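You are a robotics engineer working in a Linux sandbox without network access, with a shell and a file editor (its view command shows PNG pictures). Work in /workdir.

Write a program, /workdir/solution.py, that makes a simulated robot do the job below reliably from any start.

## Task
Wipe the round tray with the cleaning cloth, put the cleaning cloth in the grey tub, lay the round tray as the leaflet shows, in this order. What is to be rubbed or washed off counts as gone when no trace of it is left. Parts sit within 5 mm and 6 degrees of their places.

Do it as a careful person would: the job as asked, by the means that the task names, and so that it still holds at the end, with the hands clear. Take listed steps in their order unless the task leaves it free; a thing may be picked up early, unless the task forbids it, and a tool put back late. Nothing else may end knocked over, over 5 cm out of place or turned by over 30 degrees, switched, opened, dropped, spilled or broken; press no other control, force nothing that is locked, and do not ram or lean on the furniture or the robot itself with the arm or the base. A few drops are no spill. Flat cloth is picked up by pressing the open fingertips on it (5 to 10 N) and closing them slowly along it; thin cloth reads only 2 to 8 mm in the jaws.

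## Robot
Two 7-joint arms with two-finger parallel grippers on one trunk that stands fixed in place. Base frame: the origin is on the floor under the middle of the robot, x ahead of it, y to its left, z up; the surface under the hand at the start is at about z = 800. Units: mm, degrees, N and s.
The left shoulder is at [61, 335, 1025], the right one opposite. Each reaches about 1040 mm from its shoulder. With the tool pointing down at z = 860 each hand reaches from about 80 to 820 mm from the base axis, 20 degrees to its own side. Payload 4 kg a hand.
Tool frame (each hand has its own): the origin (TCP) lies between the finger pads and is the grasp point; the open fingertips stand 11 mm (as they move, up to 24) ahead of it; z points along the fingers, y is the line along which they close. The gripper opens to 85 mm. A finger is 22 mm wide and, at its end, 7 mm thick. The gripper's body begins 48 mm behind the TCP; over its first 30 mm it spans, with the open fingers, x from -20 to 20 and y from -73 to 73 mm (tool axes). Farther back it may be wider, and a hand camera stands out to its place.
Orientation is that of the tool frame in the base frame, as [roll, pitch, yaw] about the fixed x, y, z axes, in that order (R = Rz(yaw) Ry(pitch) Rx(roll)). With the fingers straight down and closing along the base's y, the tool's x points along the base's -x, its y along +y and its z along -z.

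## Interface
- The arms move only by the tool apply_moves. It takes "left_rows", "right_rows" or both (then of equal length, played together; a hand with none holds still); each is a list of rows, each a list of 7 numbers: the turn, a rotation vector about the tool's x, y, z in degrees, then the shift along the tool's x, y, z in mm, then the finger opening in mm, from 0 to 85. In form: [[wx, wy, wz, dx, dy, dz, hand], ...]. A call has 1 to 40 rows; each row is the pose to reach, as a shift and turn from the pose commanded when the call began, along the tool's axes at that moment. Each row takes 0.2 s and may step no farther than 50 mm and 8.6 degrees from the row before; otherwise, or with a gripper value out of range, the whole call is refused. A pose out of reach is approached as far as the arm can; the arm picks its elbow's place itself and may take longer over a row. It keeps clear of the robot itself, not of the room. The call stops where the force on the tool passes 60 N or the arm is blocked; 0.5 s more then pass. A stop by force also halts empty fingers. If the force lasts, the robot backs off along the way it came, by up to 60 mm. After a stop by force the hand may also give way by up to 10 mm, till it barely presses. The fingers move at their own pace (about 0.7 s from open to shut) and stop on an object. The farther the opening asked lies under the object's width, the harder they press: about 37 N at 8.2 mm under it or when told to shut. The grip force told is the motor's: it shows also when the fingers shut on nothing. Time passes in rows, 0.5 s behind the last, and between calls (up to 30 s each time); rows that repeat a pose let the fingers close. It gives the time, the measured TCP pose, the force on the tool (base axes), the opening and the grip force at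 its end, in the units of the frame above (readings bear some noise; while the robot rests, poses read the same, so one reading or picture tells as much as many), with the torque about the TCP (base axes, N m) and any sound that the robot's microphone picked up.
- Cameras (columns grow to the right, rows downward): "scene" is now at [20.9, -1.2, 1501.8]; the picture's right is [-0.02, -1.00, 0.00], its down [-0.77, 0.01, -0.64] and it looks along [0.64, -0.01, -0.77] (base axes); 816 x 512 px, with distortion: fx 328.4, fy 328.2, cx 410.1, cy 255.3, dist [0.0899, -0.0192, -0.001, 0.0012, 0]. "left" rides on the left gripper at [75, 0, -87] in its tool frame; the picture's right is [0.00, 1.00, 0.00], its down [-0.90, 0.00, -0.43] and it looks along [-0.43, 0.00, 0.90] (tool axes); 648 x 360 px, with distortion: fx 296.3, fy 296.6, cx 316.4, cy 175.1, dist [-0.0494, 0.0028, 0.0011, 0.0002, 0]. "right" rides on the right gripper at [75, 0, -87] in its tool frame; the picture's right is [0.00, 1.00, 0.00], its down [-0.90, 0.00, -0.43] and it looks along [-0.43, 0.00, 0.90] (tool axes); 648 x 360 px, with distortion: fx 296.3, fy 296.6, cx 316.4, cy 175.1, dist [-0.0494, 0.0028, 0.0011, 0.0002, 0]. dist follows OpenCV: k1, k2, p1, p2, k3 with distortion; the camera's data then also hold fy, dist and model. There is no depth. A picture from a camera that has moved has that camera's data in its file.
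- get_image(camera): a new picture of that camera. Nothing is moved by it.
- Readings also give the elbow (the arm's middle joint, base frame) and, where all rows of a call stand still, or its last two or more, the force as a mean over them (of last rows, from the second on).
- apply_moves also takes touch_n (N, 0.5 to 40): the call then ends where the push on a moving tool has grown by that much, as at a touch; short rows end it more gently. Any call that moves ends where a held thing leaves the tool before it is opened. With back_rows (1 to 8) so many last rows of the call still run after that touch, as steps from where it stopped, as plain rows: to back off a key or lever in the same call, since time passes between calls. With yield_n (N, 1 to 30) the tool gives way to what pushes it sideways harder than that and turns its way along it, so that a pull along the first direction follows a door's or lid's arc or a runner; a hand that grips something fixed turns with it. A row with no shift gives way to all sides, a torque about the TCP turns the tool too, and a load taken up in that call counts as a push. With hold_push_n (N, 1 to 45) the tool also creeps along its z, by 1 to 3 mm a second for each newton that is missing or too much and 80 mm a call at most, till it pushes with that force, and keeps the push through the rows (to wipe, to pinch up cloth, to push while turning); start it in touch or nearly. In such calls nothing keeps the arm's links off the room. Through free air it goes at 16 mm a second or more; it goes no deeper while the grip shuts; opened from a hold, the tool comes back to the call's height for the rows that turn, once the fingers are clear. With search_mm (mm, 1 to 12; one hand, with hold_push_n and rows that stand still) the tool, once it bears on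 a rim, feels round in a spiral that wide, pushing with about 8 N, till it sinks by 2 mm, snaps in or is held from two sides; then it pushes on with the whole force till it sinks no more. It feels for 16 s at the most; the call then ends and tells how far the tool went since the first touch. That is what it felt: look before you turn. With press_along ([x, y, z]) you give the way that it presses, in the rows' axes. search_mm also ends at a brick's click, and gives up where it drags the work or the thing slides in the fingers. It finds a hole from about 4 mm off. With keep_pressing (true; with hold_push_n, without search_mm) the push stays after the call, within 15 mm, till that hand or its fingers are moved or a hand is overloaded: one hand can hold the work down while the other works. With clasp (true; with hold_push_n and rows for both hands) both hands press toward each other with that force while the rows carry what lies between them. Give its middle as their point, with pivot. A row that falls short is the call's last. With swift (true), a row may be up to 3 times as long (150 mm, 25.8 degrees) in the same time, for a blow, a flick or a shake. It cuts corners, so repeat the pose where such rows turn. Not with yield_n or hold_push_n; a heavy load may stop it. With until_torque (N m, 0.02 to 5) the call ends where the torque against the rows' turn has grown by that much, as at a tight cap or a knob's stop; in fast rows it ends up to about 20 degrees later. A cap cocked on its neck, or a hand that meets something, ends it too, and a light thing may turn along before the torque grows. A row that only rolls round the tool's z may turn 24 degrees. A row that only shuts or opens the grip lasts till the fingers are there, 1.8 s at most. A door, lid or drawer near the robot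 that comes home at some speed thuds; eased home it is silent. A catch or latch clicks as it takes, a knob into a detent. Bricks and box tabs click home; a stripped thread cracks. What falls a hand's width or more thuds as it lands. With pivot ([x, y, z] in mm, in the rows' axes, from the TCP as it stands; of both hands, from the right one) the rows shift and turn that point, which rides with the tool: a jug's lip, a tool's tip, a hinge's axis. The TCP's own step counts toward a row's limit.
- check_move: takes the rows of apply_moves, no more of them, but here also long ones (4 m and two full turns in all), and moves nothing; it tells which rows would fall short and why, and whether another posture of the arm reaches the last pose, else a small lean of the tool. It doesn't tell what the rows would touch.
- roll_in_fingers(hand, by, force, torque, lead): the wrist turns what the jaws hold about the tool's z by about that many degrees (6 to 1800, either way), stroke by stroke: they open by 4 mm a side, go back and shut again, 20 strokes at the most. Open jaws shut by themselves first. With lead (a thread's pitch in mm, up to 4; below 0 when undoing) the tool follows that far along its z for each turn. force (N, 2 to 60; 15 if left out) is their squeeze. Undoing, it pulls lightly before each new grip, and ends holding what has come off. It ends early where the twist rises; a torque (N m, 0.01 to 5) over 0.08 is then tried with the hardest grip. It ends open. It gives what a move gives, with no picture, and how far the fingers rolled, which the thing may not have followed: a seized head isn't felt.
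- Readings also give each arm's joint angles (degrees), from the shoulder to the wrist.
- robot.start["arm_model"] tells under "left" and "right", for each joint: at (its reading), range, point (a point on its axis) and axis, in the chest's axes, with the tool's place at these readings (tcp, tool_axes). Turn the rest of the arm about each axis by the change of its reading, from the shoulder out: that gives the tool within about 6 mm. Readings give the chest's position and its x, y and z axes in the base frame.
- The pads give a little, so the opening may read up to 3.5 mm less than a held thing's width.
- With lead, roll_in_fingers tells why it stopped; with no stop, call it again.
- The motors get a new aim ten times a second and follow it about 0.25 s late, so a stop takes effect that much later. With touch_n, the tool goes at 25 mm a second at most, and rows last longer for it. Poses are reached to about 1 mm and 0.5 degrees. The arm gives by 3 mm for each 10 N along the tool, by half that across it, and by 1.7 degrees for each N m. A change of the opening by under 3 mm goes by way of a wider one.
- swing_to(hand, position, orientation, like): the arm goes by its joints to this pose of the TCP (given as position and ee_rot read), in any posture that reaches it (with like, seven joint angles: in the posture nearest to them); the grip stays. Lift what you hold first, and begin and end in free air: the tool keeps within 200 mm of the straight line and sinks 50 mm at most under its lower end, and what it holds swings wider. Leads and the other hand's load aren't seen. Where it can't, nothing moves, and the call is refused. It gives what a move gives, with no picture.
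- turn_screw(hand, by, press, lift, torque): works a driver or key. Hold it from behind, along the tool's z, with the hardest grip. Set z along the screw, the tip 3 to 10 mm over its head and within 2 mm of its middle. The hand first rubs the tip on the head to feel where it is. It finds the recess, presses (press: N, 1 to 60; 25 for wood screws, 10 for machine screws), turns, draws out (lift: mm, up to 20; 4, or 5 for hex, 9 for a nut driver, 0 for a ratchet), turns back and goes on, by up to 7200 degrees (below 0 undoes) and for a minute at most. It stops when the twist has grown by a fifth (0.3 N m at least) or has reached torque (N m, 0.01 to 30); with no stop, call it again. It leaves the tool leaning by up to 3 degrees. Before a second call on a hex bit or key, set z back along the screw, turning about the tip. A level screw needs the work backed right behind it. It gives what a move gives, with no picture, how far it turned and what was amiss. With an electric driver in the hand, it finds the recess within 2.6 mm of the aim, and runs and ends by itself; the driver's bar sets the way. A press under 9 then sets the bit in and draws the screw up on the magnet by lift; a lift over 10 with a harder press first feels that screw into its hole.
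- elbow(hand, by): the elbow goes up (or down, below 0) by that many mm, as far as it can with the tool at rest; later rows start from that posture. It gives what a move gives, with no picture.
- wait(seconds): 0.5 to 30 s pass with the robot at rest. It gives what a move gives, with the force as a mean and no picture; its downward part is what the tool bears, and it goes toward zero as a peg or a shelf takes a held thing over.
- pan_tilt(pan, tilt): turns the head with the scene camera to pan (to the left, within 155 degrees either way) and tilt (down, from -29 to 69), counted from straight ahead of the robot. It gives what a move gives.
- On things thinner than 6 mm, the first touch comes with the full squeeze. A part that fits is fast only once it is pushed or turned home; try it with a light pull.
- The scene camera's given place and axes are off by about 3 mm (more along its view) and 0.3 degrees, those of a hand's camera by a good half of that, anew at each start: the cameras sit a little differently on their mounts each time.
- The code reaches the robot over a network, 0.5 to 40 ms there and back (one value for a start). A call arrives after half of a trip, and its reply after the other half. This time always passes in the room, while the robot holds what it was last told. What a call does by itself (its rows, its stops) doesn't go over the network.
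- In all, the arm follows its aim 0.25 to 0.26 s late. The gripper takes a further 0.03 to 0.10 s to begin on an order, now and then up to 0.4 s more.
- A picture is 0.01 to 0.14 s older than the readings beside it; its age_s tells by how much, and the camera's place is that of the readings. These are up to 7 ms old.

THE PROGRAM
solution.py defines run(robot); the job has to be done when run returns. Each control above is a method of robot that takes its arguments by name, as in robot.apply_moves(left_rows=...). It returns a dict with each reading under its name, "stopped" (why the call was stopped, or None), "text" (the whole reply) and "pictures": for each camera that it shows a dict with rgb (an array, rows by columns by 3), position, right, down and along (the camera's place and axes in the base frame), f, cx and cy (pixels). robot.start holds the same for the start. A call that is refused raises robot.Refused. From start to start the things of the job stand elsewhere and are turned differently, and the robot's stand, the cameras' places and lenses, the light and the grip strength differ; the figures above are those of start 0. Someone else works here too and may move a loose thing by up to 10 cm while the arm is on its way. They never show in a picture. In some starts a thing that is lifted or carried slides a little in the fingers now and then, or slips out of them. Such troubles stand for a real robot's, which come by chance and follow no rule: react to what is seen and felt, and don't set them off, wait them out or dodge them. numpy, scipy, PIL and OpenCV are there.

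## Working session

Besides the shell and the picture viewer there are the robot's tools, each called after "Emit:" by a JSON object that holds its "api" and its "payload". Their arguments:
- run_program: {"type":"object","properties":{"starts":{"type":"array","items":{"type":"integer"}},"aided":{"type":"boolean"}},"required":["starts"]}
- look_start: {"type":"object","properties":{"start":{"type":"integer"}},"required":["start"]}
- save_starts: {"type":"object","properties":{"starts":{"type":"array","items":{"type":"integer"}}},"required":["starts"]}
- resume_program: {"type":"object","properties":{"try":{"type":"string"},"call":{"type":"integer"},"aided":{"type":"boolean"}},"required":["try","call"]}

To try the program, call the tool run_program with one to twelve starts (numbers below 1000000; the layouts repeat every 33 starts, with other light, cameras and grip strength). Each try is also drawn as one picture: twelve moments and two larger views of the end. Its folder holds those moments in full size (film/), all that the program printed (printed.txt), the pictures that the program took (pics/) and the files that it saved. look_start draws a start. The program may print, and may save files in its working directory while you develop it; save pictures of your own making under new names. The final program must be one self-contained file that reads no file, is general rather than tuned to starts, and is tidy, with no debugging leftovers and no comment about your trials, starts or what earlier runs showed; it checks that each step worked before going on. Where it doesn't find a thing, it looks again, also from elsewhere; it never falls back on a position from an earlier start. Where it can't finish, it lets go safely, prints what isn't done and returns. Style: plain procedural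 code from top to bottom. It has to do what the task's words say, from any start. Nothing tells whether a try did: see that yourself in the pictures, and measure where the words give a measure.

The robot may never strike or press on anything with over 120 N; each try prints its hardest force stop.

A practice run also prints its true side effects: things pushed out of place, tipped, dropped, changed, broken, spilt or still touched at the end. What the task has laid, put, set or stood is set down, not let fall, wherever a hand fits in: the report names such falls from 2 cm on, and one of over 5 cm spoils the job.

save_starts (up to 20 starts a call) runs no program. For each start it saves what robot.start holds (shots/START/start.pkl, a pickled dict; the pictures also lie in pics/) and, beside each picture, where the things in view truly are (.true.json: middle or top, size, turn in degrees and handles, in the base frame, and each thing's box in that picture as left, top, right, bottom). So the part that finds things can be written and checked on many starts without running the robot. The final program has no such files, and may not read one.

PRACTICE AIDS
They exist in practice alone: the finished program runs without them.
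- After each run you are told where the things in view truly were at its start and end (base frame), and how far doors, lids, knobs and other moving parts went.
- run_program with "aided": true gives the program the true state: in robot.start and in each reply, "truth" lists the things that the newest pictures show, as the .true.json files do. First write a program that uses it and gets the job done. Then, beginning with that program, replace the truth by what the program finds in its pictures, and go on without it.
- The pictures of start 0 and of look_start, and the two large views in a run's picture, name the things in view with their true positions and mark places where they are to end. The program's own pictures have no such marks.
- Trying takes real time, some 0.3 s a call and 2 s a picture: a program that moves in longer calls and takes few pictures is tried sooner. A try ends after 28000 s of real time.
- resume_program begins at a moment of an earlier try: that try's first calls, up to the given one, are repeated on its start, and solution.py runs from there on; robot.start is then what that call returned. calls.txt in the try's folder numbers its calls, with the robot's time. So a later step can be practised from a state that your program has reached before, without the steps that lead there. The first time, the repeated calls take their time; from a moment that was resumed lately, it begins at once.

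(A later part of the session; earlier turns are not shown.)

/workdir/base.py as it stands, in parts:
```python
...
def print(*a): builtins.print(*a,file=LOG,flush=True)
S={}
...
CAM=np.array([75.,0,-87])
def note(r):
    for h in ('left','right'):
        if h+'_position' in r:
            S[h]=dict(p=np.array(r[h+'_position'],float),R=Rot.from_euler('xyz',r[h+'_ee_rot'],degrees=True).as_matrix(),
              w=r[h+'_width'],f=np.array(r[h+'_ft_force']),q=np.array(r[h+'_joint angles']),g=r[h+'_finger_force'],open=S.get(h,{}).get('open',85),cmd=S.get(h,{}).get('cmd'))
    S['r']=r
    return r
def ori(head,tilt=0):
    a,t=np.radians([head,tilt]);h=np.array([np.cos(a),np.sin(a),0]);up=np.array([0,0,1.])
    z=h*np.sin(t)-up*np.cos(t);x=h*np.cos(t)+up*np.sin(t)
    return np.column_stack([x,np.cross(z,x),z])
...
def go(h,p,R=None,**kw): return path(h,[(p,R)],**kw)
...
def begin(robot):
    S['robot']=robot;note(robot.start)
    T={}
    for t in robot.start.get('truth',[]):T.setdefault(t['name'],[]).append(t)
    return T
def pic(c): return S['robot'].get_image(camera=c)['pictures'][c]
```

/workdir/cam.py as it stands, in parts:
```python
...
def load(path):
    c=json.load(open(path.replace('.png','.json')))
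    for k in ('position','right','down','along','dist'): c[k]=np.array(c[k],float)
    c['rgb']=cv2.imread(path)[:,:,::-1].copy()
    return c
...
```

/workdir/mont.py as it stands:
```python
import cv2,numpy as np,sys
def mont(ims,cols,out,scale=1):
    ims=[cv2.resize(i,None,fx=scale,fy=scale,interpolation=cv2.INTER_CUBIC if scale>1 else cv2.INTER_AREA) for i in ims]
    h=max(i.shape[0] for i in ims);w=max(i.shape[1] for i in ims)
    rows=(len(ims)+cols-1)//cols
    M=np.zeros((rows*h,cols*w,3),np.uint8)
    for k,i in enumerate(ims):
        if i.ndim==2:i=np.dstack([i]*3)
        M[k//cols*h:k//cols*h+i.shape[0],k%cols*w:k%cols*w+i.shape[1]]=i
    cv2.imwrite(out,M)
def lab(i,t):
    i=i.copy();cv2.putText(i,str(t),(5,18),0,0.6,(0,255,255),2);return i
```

View /workdir/v/a.png

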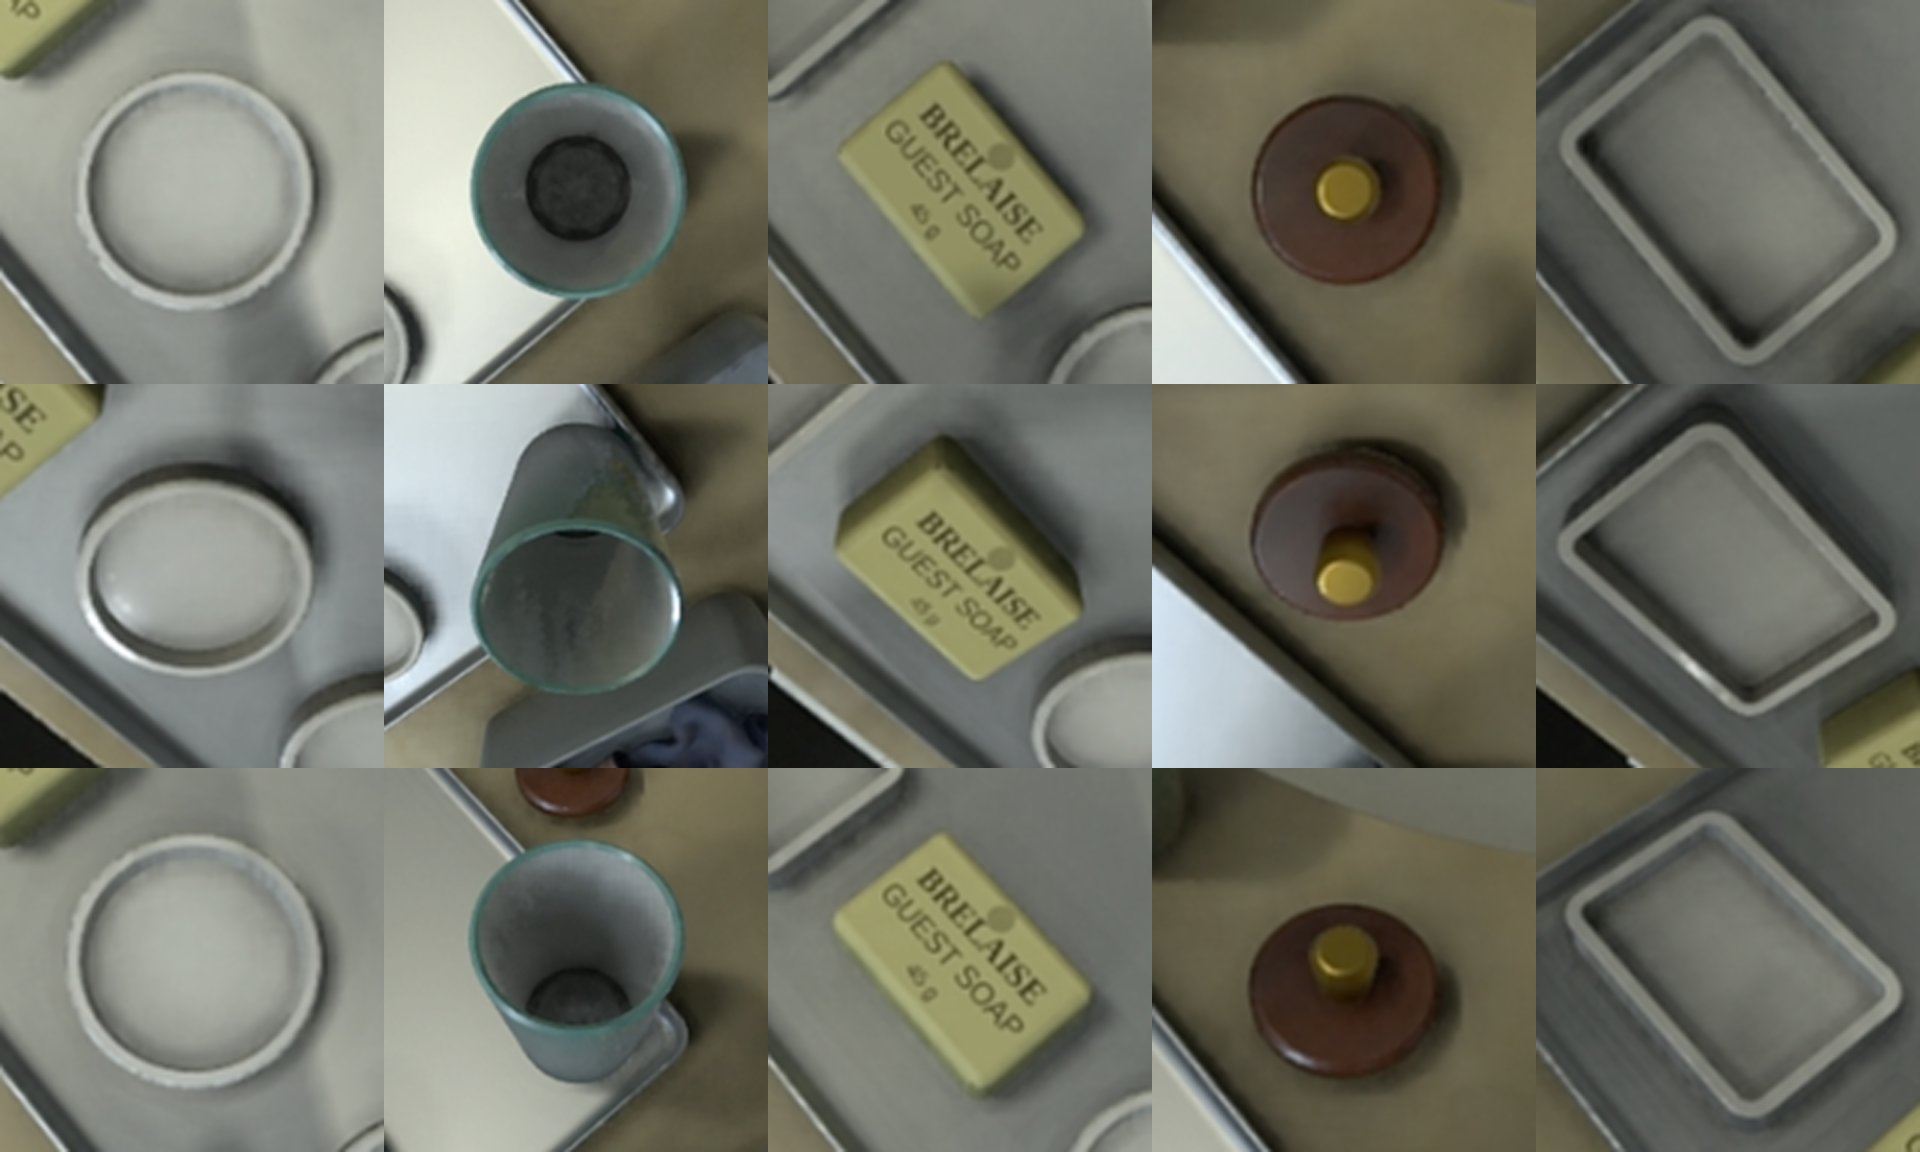

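```bash
cd /workdir; cat > truth.py <<'E'
import json,numpy as np
K={'coaster':'coaster','tooth beaker':'beaker','oblong soap dish':'dish','wrapped soap':'soap','cotton pad jar':'jar','jar lid':'lid','grey tub':'tub','steel service tray':'steel','round tray':'tray'}
def truth(s):
    o=[]
    for t in json.load(open(f'/workdir/shots/{s%33}/pics/000_scene.true.json'))['things']:
        if t['name'] in K:o.append(dict(kind=K[t['name']],p=np.array([*t['centre'][:2],t['foot_top_z'][0]]),yaw=t['yaw']))
    return o
E
python3 -c "
from truth import *
A=[];md=[]
for s in range(33):
    T=truth(s);c=[t for t in T if t['kind']=='tray'][0]['p'];st=[t for t in T if t['kind']=='steel'][0]['p']
    P=[t for t in T if t['kind'] not in('tray','steel','tub')]
    o=''
    for t in P:
        A.append(t['p']-c);d=np.linalg.norm(t['p'][:2]-[61,-335])
        if d>760:o+=f\" FAR {t['kind']} {t['p'][:2]} {d:.0f};\"
        if t['kind'] in('dish','soap','coaster'):
            e=np.abs(t['p'][:2]-st[:2])-[100,185]
            if abs(e.max())<(46 if t['kind']!='soap' else 36):o+=f\" rim {t['kind']} {e} yaw {t['yaw']};\"
    m=min((np.linalg.norm(a['p'][:2]-b['p'][:2]),a['kind'],b['kind']) for a in P for b in P if a is not b)
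    print(s,'%.0f %s %s'%m,o)
print(np.min(A,0),np.max(A,0))
"
```

```text
0 83 coaster soap  rim dish [  36. -115.] yaw 77.0; FAR jar [571. 325.] 834;
1 85 dish soap  FAR lid [437. 411.] 835;
2 97 beaker coaster  rim coaster [  38. -144.] yaw 164.0; FAR soap [520. 436.] 897; FAR jar [519. 326.] 804;
3 83 coaster soap 
4 75 dish jar  rim coaster [ -37. -180.] yaw 1.0; rim coaster [-87. -35.] yaw -38.0;
5 76 beaker soap  rim coaster [  44. -135.] yaw 55.0;
6 82 coaster coaster  rim coaster [-36. -60.] yaw 89.0; FAR jar [528. 406.] 876;
7 86 beaker dish  FAR lid [518. 275.] 762;
8 87 lid soap  FAR dish [527. 288.] 778; rim dish [ 42. -22.] yaw -112.0;
9 92 dish jar  rim coaster [ -45. -177.] yaw -105.0; FAR beaker [405. 378.] 792; rim soap [ 31. -92.] yaw 80.0;
10 88 lid soap  FAR coaster [475. 395.] 839;
11 90 beaker coaster  rim dish [ -39. -141.] yaw -106.0; FAR soap [374. 369.] 770; FAR jar [528. 314.] 800; FAR lid [464. 513.] 939;
12 85 beaker lid  rim coaster [-35. -57.] yaw 1.0; FAR soap [503. 425.] 879;
13 85 beaker lid  rim soap [-34. -75.] yaw 179.0;
14 76 jar soap  rim coaster [-35. -55.] yaw -159.0; FAR dish [454. 464.] 890;
15 68 dish jar  FAR coaster [519. 381.] 850; rim coaster [ 39. -83.] yaw 24.0; rim coaster [-69. -42.] yaw 12.0; FAR dish [332. 409.] 792; FAR jar [400. 414.] 822;
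16 87 lid soap  rim coaster [-39. -54.] yaw 153.0; FAR soap [518. 414.] 877; FAR lid [523. 327.] 807;
17 87 beaker coaster  rim coaster [-44. -40.] yaw 16.0; FAR jar [377. 509.] 901;
18 83 coaster soap  rim coaster [  40. -160.] yaw 17.0; FAR dish [328. 424.] 805; FAR lid [528. 289.] 779;
19 79 coaster lid  rim soap [21. 29.] yaw 101.0; FAR jar [491. 356.] 814;
20 75 dish lid  rim coaster [-36. -85.] yaw 132.0;
21 79 beaker jar  rim coaster [  38. -126.] yaw 32.0; FAR dish [579. 333.] 845; rim soap [ -25. -126.] yaw -94.0;
22 90 beaker beaker 
23 78 beaker jar 
24 83 coaster soap 
25 83 coaster soap  FAR jar [515. 363.] 833;
26 74 jar soap  FAR coaster [518. 280.] 766; rim coaster [ 33. -30.] yaw -171.0;
27 73 lid soap  rim coaster [  39. -148.] yaw -15.0; FAR beaker [512. 288.] 769; rim coaster [  39. -111.] yaw -10.0; FAR jar [501. 426.] 879;
28 92 dish soap  rim coaster [-40. -86.] yaw -28.0; rim coaster [-45. -44.] yaw 171.0; FAR jar [560. 270.] 784;
29 85 beaker lid  FAR dish [433. 366.] 794;
30 90 beaker beaker  FAR jar [522. 318.] 799;
31 90 coaster coaster  FAR beaker [528. 414.] 883; FAR jar [339. 498.] 878;
32 92 beaker lid  rim coaster [-36. -41.] yaw 164.0; FAR jar [450. 398.] 830;
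[-382.   56.    0.] [-162.  601.    4.]
```

```bash
cd /workdir
cat > e4.py <<'E'
def both(tl,tr):
    rows={}
    for h,(p,hd,t) in (('left',tl),('right',tr)):
        s=S[h];p0,R0=s['p'],s['R'];h0=-180 if h=='left' else 180
        rows[h+'_rows']=[[*map(float,Rot.from_matrix(R0.T@ori(h0+(hd-h0)*k/24,t*k/24)).as_rotvec(degrees=True)),*map(float,R0.T@(np.array(p)-p0)*k/24),85] for k in range(1,25)]
    note(S['robot'].apply_moves(**rows))
    for h,(p,hd,t) in (('left',tl),('right',tr)):S[h]['cmd']=(np.array(p,float),ori(hd,t));print(h,S[h]['p'],S[h]['q'])
def run(robot):
    T=begin(robot);h='right'
    c=np.array(T['round tray'][0]['centre'])
    both(([400,520,1094],0,18),([400,-450,1094],0,18))
    pic('scene')
    R=ori(0,25);go(h,[c[0]-30,c[1],1110]-R@CAM,R,hold=1);pic(h)
    R=ori(0,18)
    go('left',[c[0]-270,520,1200]-R@CAM,R)
    go(h,[c[0]-270,c[1]+200,1200]-R@CAM,R)
    pic('scene');pic('left');pic('right')
    P=[t for n in ('coaster','tooth beaker','oblong soap dish','wrapped soap','cotton pad jar','jar lid') for t in T.get(n,[])]
    P.sort(key=lambda t:-t['centre'][1])
    for t in P:
        o=np.array(t['centre']);d=o[:2]-[61,-335]
        if np.linalg.norm(d)>790:continue
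        R=ori(np.degrees(np.arctan2(d[1],d[0]))*0.7,20)
        o[2]=1040
        go(h,o-R@CAM+[*(R[:2,0]*20),0],R,hold=1);pic(h)
E
cat base.py e4.py > solution.py
```

```text
(no output)
```

Emit:
{"api": "run_program", "payload": {"starts": [0,2,4,5,9,11,15,19,21,26,27,31], "aided": true}}

```text
start 0: the program ran to its end; ended at 21 s after 23 calls; force stops 0; side effects: none; picture: runs/010_start0/film.png
truly, at the start (base frame, mm): cleaning cloth middle [736.0, -196.0, 818.0]; round tray middle [742.0, -195.0, 815.0], turned -90.0 degrees; cloth tub top [495.0, -261.0, 804.0], turned -89.0 degrees; coaster middle [389.0, 30.0, 810.0], turned -90.0 degrees; tooth beaker middle [481.0, 30.0, 848.0], turned -90.0 degrees; coaster middle [389.0, -60.0, 810.0], turned -90.0 degrees; tooth beaker middle [481.0, -60.0, 848.0], turned -90.0 degrees; oblong soap dish middle [571.0, 145.0, 806.0], turned 77.0 degrees; wrapped soap middle [389.0, 113.0, 815.0], turned -90.0 degrees; cotton pad jar middle [571.0, 325.0, 830.0], turned -92.0 degrees; jar lid middle [481.0, 154.0, 819.0], turned 119.0 degrees; steel service tray middle [435.0, 75.0, 807.0], turned -90.0 degrees; grey tub middle [495.0, -261.0, 827.0], turned -89.0 degrees
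truly, at the end (base frame, mm): cleaning cloth middle [736.0, -196.0, 818.0]; round tray middle [742.0, -195.0, 815.0], turned -90.0 degrees; cloth tub top [495.0, -261.0, 804.0], turned -89.0 degrees; coaster middle [389.0, 30.0, 810.0], turned -90.0 degrees; tooth beaker middle [481.0, 30.0, 848.0], turned -90.0 degrees; coaster middle [389.0, -60.0, 810.0], turned -90.0 degrees; tooth beaker middle [481.0, -60.0, 848.0], turned -90.0 degrees; oblong soap dish middle [571.0, 145.0, 806.0], turned 77.0 degrees; wrapped soap middle [389.0, 113.0, 815.0], turned -90.0 degrees; cotton pad jar middle [571.0, 325.0, 830.0], turned -92.0 degrees; jar lid middle [481.0, 154.0, 819.0], turned 119.0 degrees; steel service tray middle [435.0, 75.0, 807.0], turned -90.0 degrees; grey tub middle [495.0, -261.0, 827.0], turned -89.0 degrees; towel ring middle [260.0, -250.0, 670.0], turned to 0.0 degrees (shut 0.0, open 100.0); squeegee middle [653.0, 718.0, 812.0], turned 90.0 degrees; sponge middle [740.0, 640.0, 816.0]
truly, parts that move: amenity box lid turns from 0 (shut) to 100 (open) degrees: -0 at the start, -0 to -0 on the way, -0 at the end; basin stopper slides from 0 (shut) to 13 (open) mm: 13 at the start, 13 to 13 on the way, 13 at the end; towel ring turns from 0 (shut) to 100 (open) degrees: 0 at the start, 0 to 0 on the way, 0 at the end

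start 2: the program ran to its end; ended at 21 s after 21 calls; force stops 0; side effects: none; picture: runs/010_start2/film.png
truly, at the start (base frame, mm): cleaning cloth middle [686.0, -146.0, 818.0]; round tray middle [692.0, -145.0, 815.0], turned -90.0 degrees; cloth tub top [383.0, -218.0, 804.0], turned -89.0 degrees; coaster middle [339.0, 80.0, 810.0], turned -90.0 degrees; tooth beaker middle [320.0, -15.0, 848.0], turned -177.0 degrees; coaster middle [523.0, 84.0, 806.0], turned 164.0 degrees; tooth beaker middle [433.0, -33.0, 848.0], turned -27.0 degrees; oblong soap dish middle [339.0, 255.0, 810.0], turned -90.0 degrees; wrapped soap middle [520.0, 436.0, 811.0], turned -146.0 degrees; cotton pad jar middle [519.0, 326.0, 830.0], turned 99.0 degrees; jar lid middle [427.0, 181.0, 819.0], turned 11.0 degrees; grey tub middle [383.0, -218.0, 827.0], turned -89.0 degrees; steel service tray middle [385.0, 125.0, 807.0], turned -90.0 degrees
truly, at the end (base frame, mm): cleaning cloth middle [686.0, -146.0, 818.0]; round tray middle [692.0, -145.0, 815.0], turned -90.0 degrees; cloth tub top [383.0, -218.0, 804.0], turned -89.0 degrees; coaster middle [339.0, 80.0, 810.0], turned -90.0 degrees; tooth beaker middle [320.0, -15.0, 848.0], turned -177.0 degrees; coaster middle [523.0, 84.0, 806.0], turned 164.0 degrees; tooth beaker middle [433.0, -33.0, 848.0], turned -27.0 degrees; oblong soap dish middle [339.0, 255.0, 810.0], turned -90.0 degrees; wrapped soap middle [520.0, 436.0, 811.0], turned -146.0 degrees; cotton pad jar middle [519.0, 326.0, 830.0], turned 99.0 degrees; jar lid middle [427.0, 181.0, 819.0], turned 11.0 degrees; grey tub middle [383.0, -218.0, 827.0], turned -89.0 degrees; steel service tray middle [385.0, 125.0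, 807.0], turned -90.0 degrees; towel ring middle [210.0, -200.0, 670.0], turned to 0.0 degrees (shut 0.0, open 100.0); squeegee middle [603.0, 768.0, 812.0], turned 90.0 degrees
truly, parts that move: amenity box lid turns from 0 (shut) to 100 (open) degrees: -0 at the start, -0 to -0 on the way, -0 at the end; towel ring turns from 0 (shut) to 100 (open) degrees: 0 at the start, 0 to 0 on the way, 0 at the end

start 4: the program ran to its end; ended at 25 s after 25 calls; force stops 0; side effects: none; picture: runs/010_start4/film.png
truly, at the start (base frame, mm): cleaning cloth middle [686.0, -146.0, 818.0]; round tray middle [692.0, -145.0, 815.0], turned -90.0 degrees; cloth tub top [382.0, -191.0, 804.0], turned -85.0 degrees; coaster middle [312.0, 130.0, 810.0], turned 1.0 degrees; tooth beaker middle [518.0, 212.0, 844.0], turned 58.0 degrees; coaster middle [362.0, -15.0, 810.0], turned -38.0 degrees; tooth beaker middle [522.0, 101.0, 844.0], turned 156.0 degrees; oblong soap dish middle [348.0, 274.0, 810.0], turned -89.0 degrees; wrapped soap middle [412.0, 82.0, 815.0], turned -177.0 degrees; cotton pad jar middle [422.0, 265.0, 834.0], turned -90.0 degrees; jar lid middle [422.0, 175.0, 819.0], turned -90.0 degrees; grey tub middle [382.0, -191.0, 827.0], turned -85.0 degrees; steel service tray middle [375.0, 135.0, 807.0], turned -90.0 degrees
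truly, at the end (base frame, mm): cleaning cloth middle [686.0, -146.0, 818.0]; round tray middle [692.0, -145.0, 815.0], turned -90.0 degrees; cloth tub top [382.0, -191.0, 804.0], turned -85.0 degrees; coaster middle [312.0, 130.0, 810.0], turned 1.0 degrees; tooth beaker middle [518.0, 212.0, 844.0], turned 58.0 degrees; coaster middle [362.0, -15.0, 810.0], turned -38.0 degrees; tooth beaker middle [522.0, 101.0, 844.0], turned 156.0 degrees; oblong soap dish middle [348.0, 274.0, 810.0], turned -89.0 degrees; wrapped soap middle [412.0, 82.0, 815.0], turned -177.0 degrees; cotton pad jar middle [422.0, 265.0, 834.0], turned -90.0 degrees; jar lid middle [422.0, 175.0, 819.0], turned -90.0 degrees; grey tub middle [382.0, -191.0, 827.0], turned -85.0 degrees; steel service tray middle [375.0, 135.0, 807.0], turned -90.0 degrees; towel ring middle [210.0, -200.0, 670.0], turned to 0.0 degrees (shut 0.0, open 100.0); squeegee middle [603.0, 768.0, 812.0], turned 90.0 degrees
truly, parts that move: amenity box lid turns from 0 (shut) to 100 (open) degrees: -0 at the start, -0 to -0 on the way, -0 at the end; towel ring turns from 0 (shut) to 100 (open) degrees: 0 at the start, 0 to 0 on the way, 0 at the end

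start 5: the program ran to its end; ended at 25 s after 25 calls; force stops 0; side effects: none; picture: runs/010_start5/film.png
truly, at the start (base frame, mm): cleaning cloth middle [736.0, -196.0, 818.0]; round tray middle [742.0, -195.0, 815.0], turned -90.0 degrees; cloth tub top [439.0, -243.0, 804.0], turned -93.0 degrees; coaster middle [579.0, 25.0, 806.0], turned 55.0 degrees; tooth beaker middle [481.0, 30.0, 848.0], turned -90.0 degrees; coaster middle [389.0, -60.0, 810.0], turned -90.0 degrees; tooth beaker middle [481.0, -60.0, 848.0], turned -90.0 degrees; oblong soap dish middle [389.0, 205.0, 810.0], turned -90.0 degrees; wrapped soap middle [405.0, 29.0, 815.0], turned -61.0 degrees; cotton pad jar middle [448.0, 108.0, 834.0], turned 174.0 degrees; jar lid middle [365.0, 315.0, 815.0], turned 26.0 degrees; grey tub middle [439.0, -243.0, 827.0], turned -93.0 degrees; steel service tray middle [435.0, 75.0, 807.0], turned -90.0 degrees
truly, at the end (base frame, mm): cleaning cloth middle [736.0, -196.0, 818.0]; round tray middle [742.0, -195.0, 815.0], turned -90.0 degrees; cloth tub top [439.0, -243.0, 804.0], turned -93.0 degrees; coaster middle [579.0, 25.0, 806.0], turned 55.0 degrees; tooth beaker middle [481.0, 30.0, 848.0], turned -90.0 degrees; coaster middle [389.0, -60.0, 810.0], turned -90.0 degrees; tooth beaker middle [481.0, -60.0, 848.0], turned -90.0 degrees; oblong soap dish middle [389.0, 205.0, 810.0], turned -90.0 degrees; wrapped soap middle [405.0, 29.0, 815.0], turned -61.0 degrees; cotton pad jar middle [448.0, 108.0, 834.0], turned 174.0 degrees; jar lid middle [365.0, 315.0, 815.0], turned 26.0 degrees; steel service tray middle [435.0, 75.0, 807.0], turned -90.0 degrees; grey tub middle [439.0, -243.0, 827.0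], turned -93.0 degrees; towel ring middle [260.0, -250.0, 670.0], turned to 0.0 degrees (shut 0.0, open 100.0); squeegee middle [653.0, 718.0, 812.0], turned 90.0 degrees; sponge middle [740.0, 640.0, 816.0]
truly, parts that move: amenity box lid turns from 0 (shut) to 100 (open) degrees: -0 at the start, -0 to -0 on the way, -0 at the end; towel ring turns from 0 (shut) to 100 (open) degrees: 0 at the start, 0 to 0 on the way, 0 at the end

start 9: the program ran to its end; ended at 22 s after 23 calls; force stops 0; side effects: none; picture: runs/010_start9/film.png
truly, at the start (base frame, mm): cleaning cloth middle [686.0, -146.0, 818.0]; round tray middle [692.0, -145.0, 815.0], turned -90.0 degrees; cloth tub top [378.0, -212.0, 804.0], turned -84.0 degrees; coaster middle [330.0, 133.0, 810.0], turned -105.0 degrees; tooth beaker middle [405.0, 378.0, 844.0], turned 66.0 degrees; coaster middle [339.0, -10.0, 810.0], turned -90.0 degrees; tooth beaker middle [433.0, 155.0, 848.0], turned 169.0 degrees; oblong soap dish middle [339.0, 255.0, 810.0], turned -90.0 degrees; wrapped soap middle [516.0, 218.0, 811.0], turned 80.0 degrees; cotton pad jar middle [431.0, 255.0, 834.0], turned -90.0 degrees; jar lid middle [527.0, 112.0, 815.0], turned 54.0 degrees; steel service tray middle [385.0, 125.0, 807.0], turned -90.0 degrees; grey tub middle [378.0, -212.0, 827.0], turned -84.0 degrees
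truly, at the end (base frame, mm): cleaning cloth middle [686.0, -146.0, 818.0]; round tray middle [692.0, -145.0, 815.0], turned -90.0 degrees; cloth tub top [378.0, -212.0, 804.0], turned -84.0 degrees; coaster middle [330.0, 133.0, 810.0], turned -105.0 degrees; tooth beaker middle [405.0, 378.0, 844.0], turned 66.0 degrees; coaster middle [339.0, -10.0, 810.0], turned -90.0 degrees; tooth beaker middle [433.0, 155.0, 848.0], turned 169.0 degrees; oblong soap dish middle [339.0, 255.0, 810.0], turned -90.0 degrees; wrapped soap middle [516.0, 218.0, 811.0], turned 80.0 degrees; cotton pad jar middle [431.0, 255.0, 834.0], turned -90.0 degrees; jar lid middle [527.0, 112.0, 815.0], turned 54.0 degrees; steel service tray middle [385.0, 125.0, 807.0], turned -90.0 degrees; grey tub middle [378.0, -212.0, 827.0], turned -84.0 degrees; towel ring middle [210.0, -200.0, 670.0], turned to 0.0 degrees (shut 0.0, open 100.0); squeegee middle [603.0, 768.0, 812.0], turned 90.0 degrees
truly, parts that move: amenity box lid turns from 0 (shut) to 100 (open) degrees: -0 at the start, -0 to -0 on the way, -0 at the end; towel ring turns from 0 (shut) to 100 (open) degrees: 0 at the start, 0 to 0 on the way, 0 at the end

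start 11: the program ran to its end; ended at 21 s after 21 calls; force stops 0; side effects: none; picture: runs/010_start11/film.png
truly, at the start (base frame, mm): cleaning cloth middle [686.0, -45.0, 818.0]; round tray middle [692.0, -45.0, 815.0], turned -90.0 degrees; cloth tub top [410.0, -110.0, 804.0], turned -100.0 degrees; coaster middle [342.0, 192.0, 810.0], turned 53.0 degrees; tooth beaker middle [431.0, 180.0, 848.0], turned -90.0 degrees; coaster middle [339.0, 90.0, 810.0], turned -90.0 degrees; tooth beaker middle [450.0, 90.0, 848.0], turned -148.0 degrees; oblong soap dish middle [446.0, 269.0, 810.0], turned -106.0 degrees; wrapped soap middle [374.0, 369.0, 815.0], turned -83.0 degrees; cotton pad jar middle [528.0, 314.0, 830.0], turned 180.0 degrees; jar lid middle [464.0, 513.0, 815.0], turned -36.0 degrees; steel service tray middle [385.0, 225.0, 807.0], turned -90.0 degrees; grey tub middle [410.0, -110.0, 827.0], turned -100.0 degrees
truly, at the end (base frame, mm): cleaning cloth middle [686.0, -45.0, 818.0]; round tray middle [692.0, -45.0, 815.0], turned -90.0 degrees; cloth tub top [410.0, -110.0, 804.0], turned -100.0 degrees; coaster middle [342.0, 192.0, 810.0], turned 53.0 degrees; tooth beaker middle [431.0, 180.0, 848.0], turned -90.0 degrees; coaster middle [339.0, 90.0, 810.0], turned -90.0 degrees; tooth beaker middle [450.0, 90.0, 848.0], turned -148.0 degrees; oblong soap dish middle [446.0, 269.0, 810.0], turned -106.0 degrees; wrapped soap middle [374.0, 369.0, 815.0], turned -83.0 degrees; cotton pad jar middle [528.0, 314.0, 830.0], turned 180.0 degrees; jar lid middle [464.0, 513.0, 815.0], turned -36.0 degrees; steel service tray middle [385.0, 225.0, 807.0], turned -90.0 degrees; grey tub middle [410.0, -110.0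, 827.0], turned -100.0 degrees; towel ring middle [210.0, -100.0, 670.0], turned to 0.0 degrees (shut 0.0, open 100.0)
truly, parts that move: amenity box lid turns from 0 (shut) to 100 (open) degrees: -0 at the start, -0 to -0 on the way, -0 at the end; towel ring turns from 0 (shut) to 100 (open) degrees: 0 at the start, 0 to 0 on the way, 0 at the end

start 15: the program ran to its end; ended at 19 s after 19 calls; force stops 0; side effects: none; picture: runs/010_start15/film.png
truly, at the start (base frame, mm): cleaning cloth middle [686.0, -46.0, 818.0]; round tray middle [692.0, -45.0, 815.0], turned -90.0 degrees; cloth tub top [402.0, -67.0, 804.0], turned -102.0 degrees; coaster middle [519.0, 381.0, 806.0], turned 24.0 degrees; tooth beaker middle [427.0, 235.0, 848.0], turned -89.0 degrees; coaster middle [411.0, 136.0, 810.0], turned 12.0 degrees; tooth beaker middle [346.0, 222.0, 848.0], turned 13.0 degrees; oblong soap dish middle [332.0, 409.0, 810.0], turned -89.0 degrees; wrapped soap middle [333.0, 317.0, 815.0], turned -89.0 degrees; cotton pad jar middle [400.0, 414.0, 834.0], turned -178.0 degrees; jar lid middle [425.0, 320.0, 819.0], turned -89.0 degrees; steel service tray middle [380.0, 279.0, 807.0], turned -89.0 degrees; grey tub middle [402.0, -67.0, 827.0], turned -102.0 degrees
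truly, at the end (base frame, mm): cleaning cloth middle [686.0, -46.0, 818.0]; round tray middle [692.0, -45.0, 815.0], turned -90.0 degrees; cloth tub top [402.0, -67.0, 804.0], turned -102.0 degrees; coaster middle [519.0, 381.0, 806.0], turned 24.0 degrees; tooth beaker middle [427.0, 235.0, 848.0], turned -89.0 degrees; coaster middle [411.0, 136.0, 810.0], turned 12.0 degrees; tooth beaker middle [346.0, 222.0, 848.0], turned 13.0 degrees; oblong soap dish middle [332.0, 409.0, 810.0], turned -89.0 degrees; wrapped soap middle [333.0, 317.0, 815.0], turned -89.0 degrees; cotton pad jar middle [400.0, 414.0, 834.0], turned -178.0 degrees; jar lid middle [425.0, 320.0, 819.0], turned -89.0 degrees; steel service tray middle [380.0, 279.0, 807.0], turned -89.0 degrees; grey tub middle [402.0, -67.0, 827.0], turned -102.0 degrees; towel ring middle [210.0, -100.0, 670.0], turned to 0.0 degrees (shut 0.0, open 100.0)
truly, parts that move: amenity box lid turns from 0 (shut) to 100 (open) degrees: -0 at the start, -0 to -0 on the way, -0 at the end; towel ring turns from 0 (shut) to 100 (open) degrees: 0 at the start, 0 to 0 on the way, 0 at the end

start 19: the program ran to its end; ended at 25 s after 23 calls; force stops 0; side effects: none; picture: runs/010_start19/film.png
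truly, at the start (base frame, mm): cleaning cloth middle [736.0, -146.0, 818.0]; round tray middle [742.0, -145.0, 815.0], turned -90.0 degrees; cloth tub top [436.0, -223.0, 804.0], turned -91.0 degrees; coaster middle [381.0, 87.0, 810.0], turned -179.0 degrees; tooth beaker middle [578.0, 187.0, 844.0], turned -147.0 degrees; coaster middle [482.0, 135.0, 810.0], turned -149.0 degrees; tooth beaker middle [481.0, -10.0, 848.0], turned -90.0 degrees; oblong soap dish middle [389.0, 255.0, 810.0], turned -90.0 degrees; wrapped soap middle [556.0, -89.0, 811.0], turned 101.0 degrees; cotton pad jar middle [491.0, 356.0, 830.0], turned -83.0 degrees; jar lid middle [369.0, 165.0, 819.0], turned 97.0 degrees; steel service tray middle [435.0, 125.0, 807.0], turned -90.0 degrees; grey tub middle [436.0, -223.0, 827.0], turned -91.0 degrees
truly, at the end (base frame, mm): cleaning cloth middle [736.0, -146.0, 818.0]; round tray middle [742.0, -145.0, 815.0], turned -90.0 degrees; cloth tub top [436.0, -223.0, 804.0], turned -91.0 degrees; coaster middle [381.0, 87.0, 810.0], turned -179.0 degrees; tooth beaker middle [578.0, 187.0, 844.0], turned -147.0 degrees; coaster middle [482.0, 135.0, 810.0], turned -149.0 degrees; tooth beaker middle [481.0, -10.0, 848.0], turned -90.0 degrees; oblong soap dish middle [389.0, 255.0, 810.0], turned -90.0 degrees; wrapped soap middle [556.0, -89.0, 811.0], turned 101.0 degrees; cotton pad jar middle [491.0, 356.0, 830.0], turned -83.0 degrees; jar lid middle [369.0, 165.0, 819.0], turned 97.0 degrees; grey tub middle [436.0, -223.0, 827.0], turned -91.0 degrees; steel service tray middle [435.0, 125.0, 807.0], turned -90.0 degrees; towel ring middle [260.0, -200.0, 670.0], turned to 0.0 degrees (shut 0.0, open 100.0); squeegee middle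 [653.0, 768.0, 812.0], turned 90.0 degrees; shower cap sachet middle [956.0, -94.0, 808.0]
truly, parts that move: amenity box lid turns from 0 (shut) to 100 (open) degrees: -0 at the start, -0 to -0 on the way, -0 at the end; towel ring turns from 0 (shut) to 100 (open) degrees: 0 at the start, 0 to 0 on the way, 0 at the end

start 21: the program ran to its end; ended at 26 s after 23 calls; force stops 0; side effects: none; picture: runs/010_start21/film.png
truly, at the start (base frame, mm): cleaning cloth middle [736.0, -245.0, 818.0]; round tray middle [742.0, -245.0, 815.0], turned -90.0 degrees; cloth tub top [472.0, -315.0, 804.0], turned -93.0 degrees; coaster middle [573.0, -34.0, 806.0], turned 32.0 degrees; tooth beaker middle [560.0, 163.0, 844.0], turned 11.0 degrees; coaster middle [389.0, -110.0, 810.0], turned -90.0 degrees; tooth beaker middle [578.0, 77.0, 844.0], turned 161.0 degrees; oblong soap dish middle [579.0, 333.0, 806.0], turned -159.0 degrees; wrapped soap middle [360.0, 84.0, 815.0], turned -94.0 degrees; cotton pad jar middle [481.0, 155.0, 834.0], turned -90.0 degrees; jar lid middle [456.0, -28.0, 819.0], turned 156.0 degrees; steel service tray middle [435.0, 25.0, 807.0], turned -90.0 degrees; grey tub middle [472.0, -315.0, 827.0], turned -93.0 degrees
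truly, at the end (base frame, mm): cleaning cloth middle [736.0, -245.0, 818.0]; round tray middle [742.0, -245.0, 815.0], turned -90.0 degrees; cloth tub top [472.0, -315.0, 804.0], turned -93.0 degrees; coaster middle [573.0, -34.0, 806.0], turned 32.0 degrees; tooth beaker middle [560.0, 163.0, 844.0], turned 11.0 degrees; coaster middle [389.0, -110.0, 810.0], turned -90.0 degrees; tooth beaker middle [578.0, 77.0, 844.0], turned 161.0 degrees; oblong soap dish middle [579.0, 333.0, 806.0], turned -159.0 degrees; wrapped soap middle [360.0, 84.0, 815.0], turned -94.0 degrees; cotton pad jar middle [481.0, 155.0, 834.0], turned -90.0 degrees; jar lid middle [456.0, -28.0, 819.0], turned 156.0 degrees; steel service tray middle [435.0, 25.0, 807.0], turned -90.0 degrees; grey tub middle [472.0, -315.0, 827.0], turned -93.0 degrees; towel ring middle [260.0, -300.0, 670.0], turned to 0.0 degrees (shut 0.0, open 100.0); squeegee middle [653.0, 668.0, 812.0], turned 90.0 degrees; sponge middle [740.0, 590.0, 816.0]
truly, parts that move: amenity box lid turns from 0 (shut) to 100 (open) degrees: -0 at the start, -0 to -0 on the way, -0 at the end; basin stopper slides from 0 (shut) to 13 (open) mm: 13 at the start, 13 to 13 on the way, 13 at the end; towel ring turns from 0 (shut) to 100 (open) degrees: 0 at the start, 0 to 0 on the way, 0 at the end

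start 26: the program ran to its end; ended at 26 s after 25 calls; force stops 0; side effects: none; picture: runs/010_start26/film.png
truly, at the start (base frame, mm): cleaning cloth middle [686.0, -146.0, 818.0]; round tray middle [692.0, -145.0, 815.0], turned -90.0 degrees; cloth tub top [420.0, -209.0, 804.0], turned -83.0 degrees; coaster middle [518.0, 280.0, 806.0], turned -171.0 degrees; tooth beaker middle [334.0, 95.0, 848.0], turned 103.0 degrees; coaster middle [339.0, -10.0, 810.0], turned -90.0 degrees; tooth beaker middle [431.0, -10.0, 848.0], turned -90.0 degrees; oblong soap dish middle [339.0, 255.0, 810.0], turned -90.0 degrees; wrapped soap middle [411.0, 184.0, 815.0], turned -85.0 degrees; cotton pad jar middle [431.0, 255.0, 834.0], turned -90.0 degrees; jar lid middle [524.0, 56.0, 815.0], turned 109.0 degrees; steel service tray middle [385.0, 125.0, 807.0], turned -90.0 degrees; grey tub middle [420.0, -209.0, 827.0], turned -83.0 degrees
truly, at the end (base frame, mm): cleaning cloth middle [686.0, -146.0, 818.0]; round tray middle [692.0, -145.0, 815.0], turned -90.0 degrees; cloth tub top [420.0, -209.0, 804.0], turned -83.0 degrees; coaster middle [518.0, 280.0, 806.0], turned -171.0 degrees; tooth beaker middle [334.0, 95.0, 848.0], turned 103.0 degrees; coaster middle [339.0, -10.0, 810.0], turned -90.0 degrees; tooth beaker middle [431.0, -10.0, 848.0], turned -90.0 degrees; oblong soap dish middle [339.0, 255.0, 810.0], turned -90.0 degrees; wrapped soap middle [411.0, 184.0, 815.0], turned -85.0 degrees; cotton pad jar middle [431.0, 255.0, 834.0], turned -90.0 degrees; jar lid middle [524.0, 56.0, 815.0], turned 109.0 degrees; steel service tray middle [385.0, 125.0, 807.0], turned -90.0 degrees; grey tub middle [420.0, -209.0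, 827.0], turned -83.0 degrees; towel ring middle [210.0, -200.0, 670.0], turned to 0.0 degrees (shut 0.0, open 100.0); squeegee middle [603.0, 768.0, 812.0], turned 90.0 degrees
truly, parts that move: amenity box lid turns from 0 (shut) to 100 (open) degrees: -0 at the start, -0 to -0 on the way, -0 at the end; basin stopper slides from 0 (shut) to 13 (open) mm: 13 at the start, 13 to 13 on the way, 13 at the end; towel ring turns from 0 (shut) to 100 (open) degrees: 0 at the start, 0 to 0 on the way, 0 at the end

start 27: the program ran to its end; ended at 25 s after 23 calls; force stops 0; side effects: none; picture: runs/010_start27/film.png
truly, at the start (base frame, mm): cleaning cloth middle [686.0, -145.0, 818.0]; round tray middle [692.0, -145.0, 815.0], turned -90.0 degrees; cloth tub top [409.0, -208.0, 804.0], turned -87.0 degrees; coaster middle [524.0, 88.0, 806.0], turned -15.0 degrees; tooth beaker middle [512.0, 288.0, 844.0], turned 136.0 degrees; coaster middle [524.0, 199.0, 806.0], turned -10.0 degrees; tooth beaker middle [381.0, 49.0, 848.0], turned 170.0 degrees; oblong soap dish middle [339.0, 255.0, 810.0], turned -90.0 degrees; wrapped soap middle [339.0, 163.0, 815.0], turned -90.0 degrees; cotton pad jar middle [501.0, 426.0, 830.0], turned -91.0 degrees; jar lid middle [409.0, 142.0, 819.0], turned -170.0 degrees; grey tub middle [409.0, -208.0, 827.0], turned -87.0 degrees; steel service tray middle [385.0, 125.0, 807.0], turned -90.0 degrees
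truly, at the end (base frame, mm): cleaning cloth middle [686.0, -145.0, 818.0]; round tray middle [692.0, -145.0, 815.0], turned -90.0 degrees; cloth tub top [409.0, -208.0, 804.0], turned -87.0 degrees; coaster middle [524.0, 88.0, 806.0], turned -15.0 degrees; tooth beaker middle [512.0, 288.0, 844.0], turned 136.0 degrees; coaster middle [524.0, 199.0, 806.0], turned -10.0 degrees; tooth beaker middle [381.0, 49.0, 848.0], turned 170.0 degrees; oblong soap dish middle [339.0, 255.0, 810.0], turned -90.0 degrees; wrapped soap middle [339.0, 163.0, 815.0], turned -90.0 degrees; cotton pad jar middle [501.0, 426.0, 830.0], turned -91.0 degrees; jar lid middle [409.0, 142.0, 819.0], turned -170.0 degrees; steel service tray middle [385.0, 125.0, 807.0], turned -90.0 degrees; grey tub middle [409.0, -208.0, 827.0], turned -87.0 degrees; towel ring middle [210.0, -200.0, 670.0], turned to 0.0 degrees (shut 0.0, open 100.0); squeegee middle [603.0, 768.0, 812.0], turned 90.0 degrees
truly, parts that move: amenity box lid turns from 0 (shut) to 100 (open) degrees: -0 at the start, -0 to -0 on the way, -0 at the end; basin stopper slides from 0 (shut) to 13 (open) mm: 13 at the start, 13 to 13 on the way, 13 at the end; towel ring turns from 0 (shut) to 100 (open) degrees: 0 at the start, 0 to 0 on the way, 0 at the end

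start 31: the program ran to its end; ended at 21 s after 21 calls; force stops 0; side effects: none; picture: runs/010_start31/film.png
truly, at the start (base frame, mm): cleaning cloth middle [686.0, -46.0, 818.0]; round tray middle [692.0, -45.0, 815.0], turned -90.0 degrees; cloth tub top [396.0, -98.0, 804.0], turned -78.0 degrees; coaster middle [339.0, 180.0, 810.0], turned -90.0 degrees; tooth beaker middle [528.0, 414.0, 844.0], turned 47.0 degrees; coaster middle [339.0, 90.0, 810.0], turned -90.0 degrees; tooth beaker middle [431.0, 90.0, 848.0], turned -90.0 degrees; oblong soap dish middle [339.0, 355.0, 810.0], turned -90.0 degrees; wrapped soap middle [421.0, 249.0, 815.0], turned -99.0 degrees; cotton pad jar middle [339.0, 498.0, 830.0], turned -10.0 degrees; jar lid middle [524.0, 194.0, 815.0], turned 17.0 degrees; grey tub middle [396.0, -98.0, 827.0], turned -78.0 degrees; steel service tray middle [385.0, 225.0, 807.0], turned -90.0 degrees
truly, at the end (base frame, mm): cleaning cloth middle [686.0, -46.0, 818.0]; round tray middle [692.0, -45.0, 815.0], turned -90.0 degrees; cloth tub top [396.0, -98.0, 804.0], turned -78.0 degrees; coaster middle [339.0, 180.0, 810.0], turned -90.0 degrees; tooth beaker middle [528.0, 414.0, 844.0], turned 47.0 degrees; coaster middle [339.0, 90.0, 810.0], turned -90.0 degrees; tooth beaker middle [431.0, 90.0, 848.0], turned -90.0 degrees; oblong soap dish middle [339.0, 355.0, 810.0], turned -90.0 degrees; wrapped soap middle [421.0, 249.0, 815.0], turned -99.0 degrees; cotton pad jar middle [339.0, 498.0, 830.0], turned -10.0 degrees; jar lid middle [524.0, 194.0, 815.0], turned 17.0 degrees; steel service tray middle [385.0, 225.0, 807.0], turned -90.0 degrees; grey tub middle [396.0, -98.0, 827.0],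 turned -78.0 degrees; towel ring middle [210.0, -100.0, 670.0], turned to 0.0 degrees (shut 0.0, open 100.0)
truly, parts that move: amenity box lid turns from 0 (shut) to 100 (open) degrees: -0 at the start, -0 to -0 on the way, -0 at the end; towel ring turns from 0 (shut) to 100 (open) degrees: 0 at the start, 0 to 0 on the way, 0 at the end
```

```bash
cd /workdir; ls runs; cat runs/010_start15/log.txt | grep -v '^{' | cut -c1-150
```

```text
003_start24
004_start24
005_start0
005_start24
006_start24
007_start24
008_start24
009_start24
010_start0
010_start11
010_start15
010_start19
010_start2
010_start21
010_start26
010_start27
010_start31
010_start4
010_start5
010_start9
left [ 399.2  519.7 1094.1] [ 64.3   5.6 111.5 102.  -19.6  68.7  52.1]
right [ 399.8 -450.1 1095.6] [-14.7  -5.4  10.4 105.1  -7.2  64.2  27.4]
right -> [629.6 -45.7 999.2] err [-1.2 -0.7 -0.3] w 85.3 g 0.0 f [0.3 0.3 0.9] q [ 28.  33.  -8.  76.  22.  52. -45.] None 12 t 8.3
left -> [ 376.9  518.7 1093.7] err [-0.7 -1.3 -0.4] w 85.3 g 0.1 f [-0.3  0.4 -0.5] q [ 67.  10. 122. 104. -24.  71.  60.] None 1 t 9.2
right -> [ 379.5  155.  1092.7] err [ 1.9  0.  -1.4] w 85.3 g 0.1 f [ 0.5 -0.8  0.2] q [ 60.  32. -10.  57.  22.  85. -69.] None 8 t 11.3
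right -> [408.9 306.7 934.3] err [0.  1.6 1.7] w 85.3 g 0.0 f [ 0.2 -0.5  0.2] q [ 57.  51. -19.  53.  26.  61. -34.] None 7 t 13.4
right -> [318.3 302.7 934.6] err [0.2 1.8 2. ] w 85.3 g 0.0 f [ 0.1 -0.1  0.6] q [ 62.  45. -20.  66.  29.  55. -40.] None 4 t 14.7
right -> [408.7 218.3 936. ] err [-1.5 -2.6  3.4] w 85.3 g 0.0 f [ 0.  0. -1.] q [ 50.  40. -19.  75.  26.  50. -37.] None 4 t 16.2
right -> [330.9 205.9 935.1] err [ 0.7 -0.9  2.5] w 85.3 g 0.1 f [ 0.1  0.3 -0.1] q [ 55.  34. -19.  86.  27.  46. -42.] None 3 t 17.3
right -> [392.9 120.9 934.3] err [-0.7 -1.8  1.7] w 85.3 g 0.0 f [-0.6 -0.4  0.5] q [ 45.  29. -18.  95.  25.  41. -39.] None 4 t 18.7
```

```bash
cd /workdir
python3 -c "
from mont import *
import glob
o=[]
for s in (0,9,15,19):
    g=lambda c:sorted(glob.glob(f'runs/010_start{s}/pics/*{c}.png'))
    o+=[cv2.imread(g('scene')[2])[90:450,84:732],cv2.imread(g('left')[1]),cv2.imread(g('right')[2])]
mont(o,3,'v/a.png',1)"
```

```text
(no output)
```

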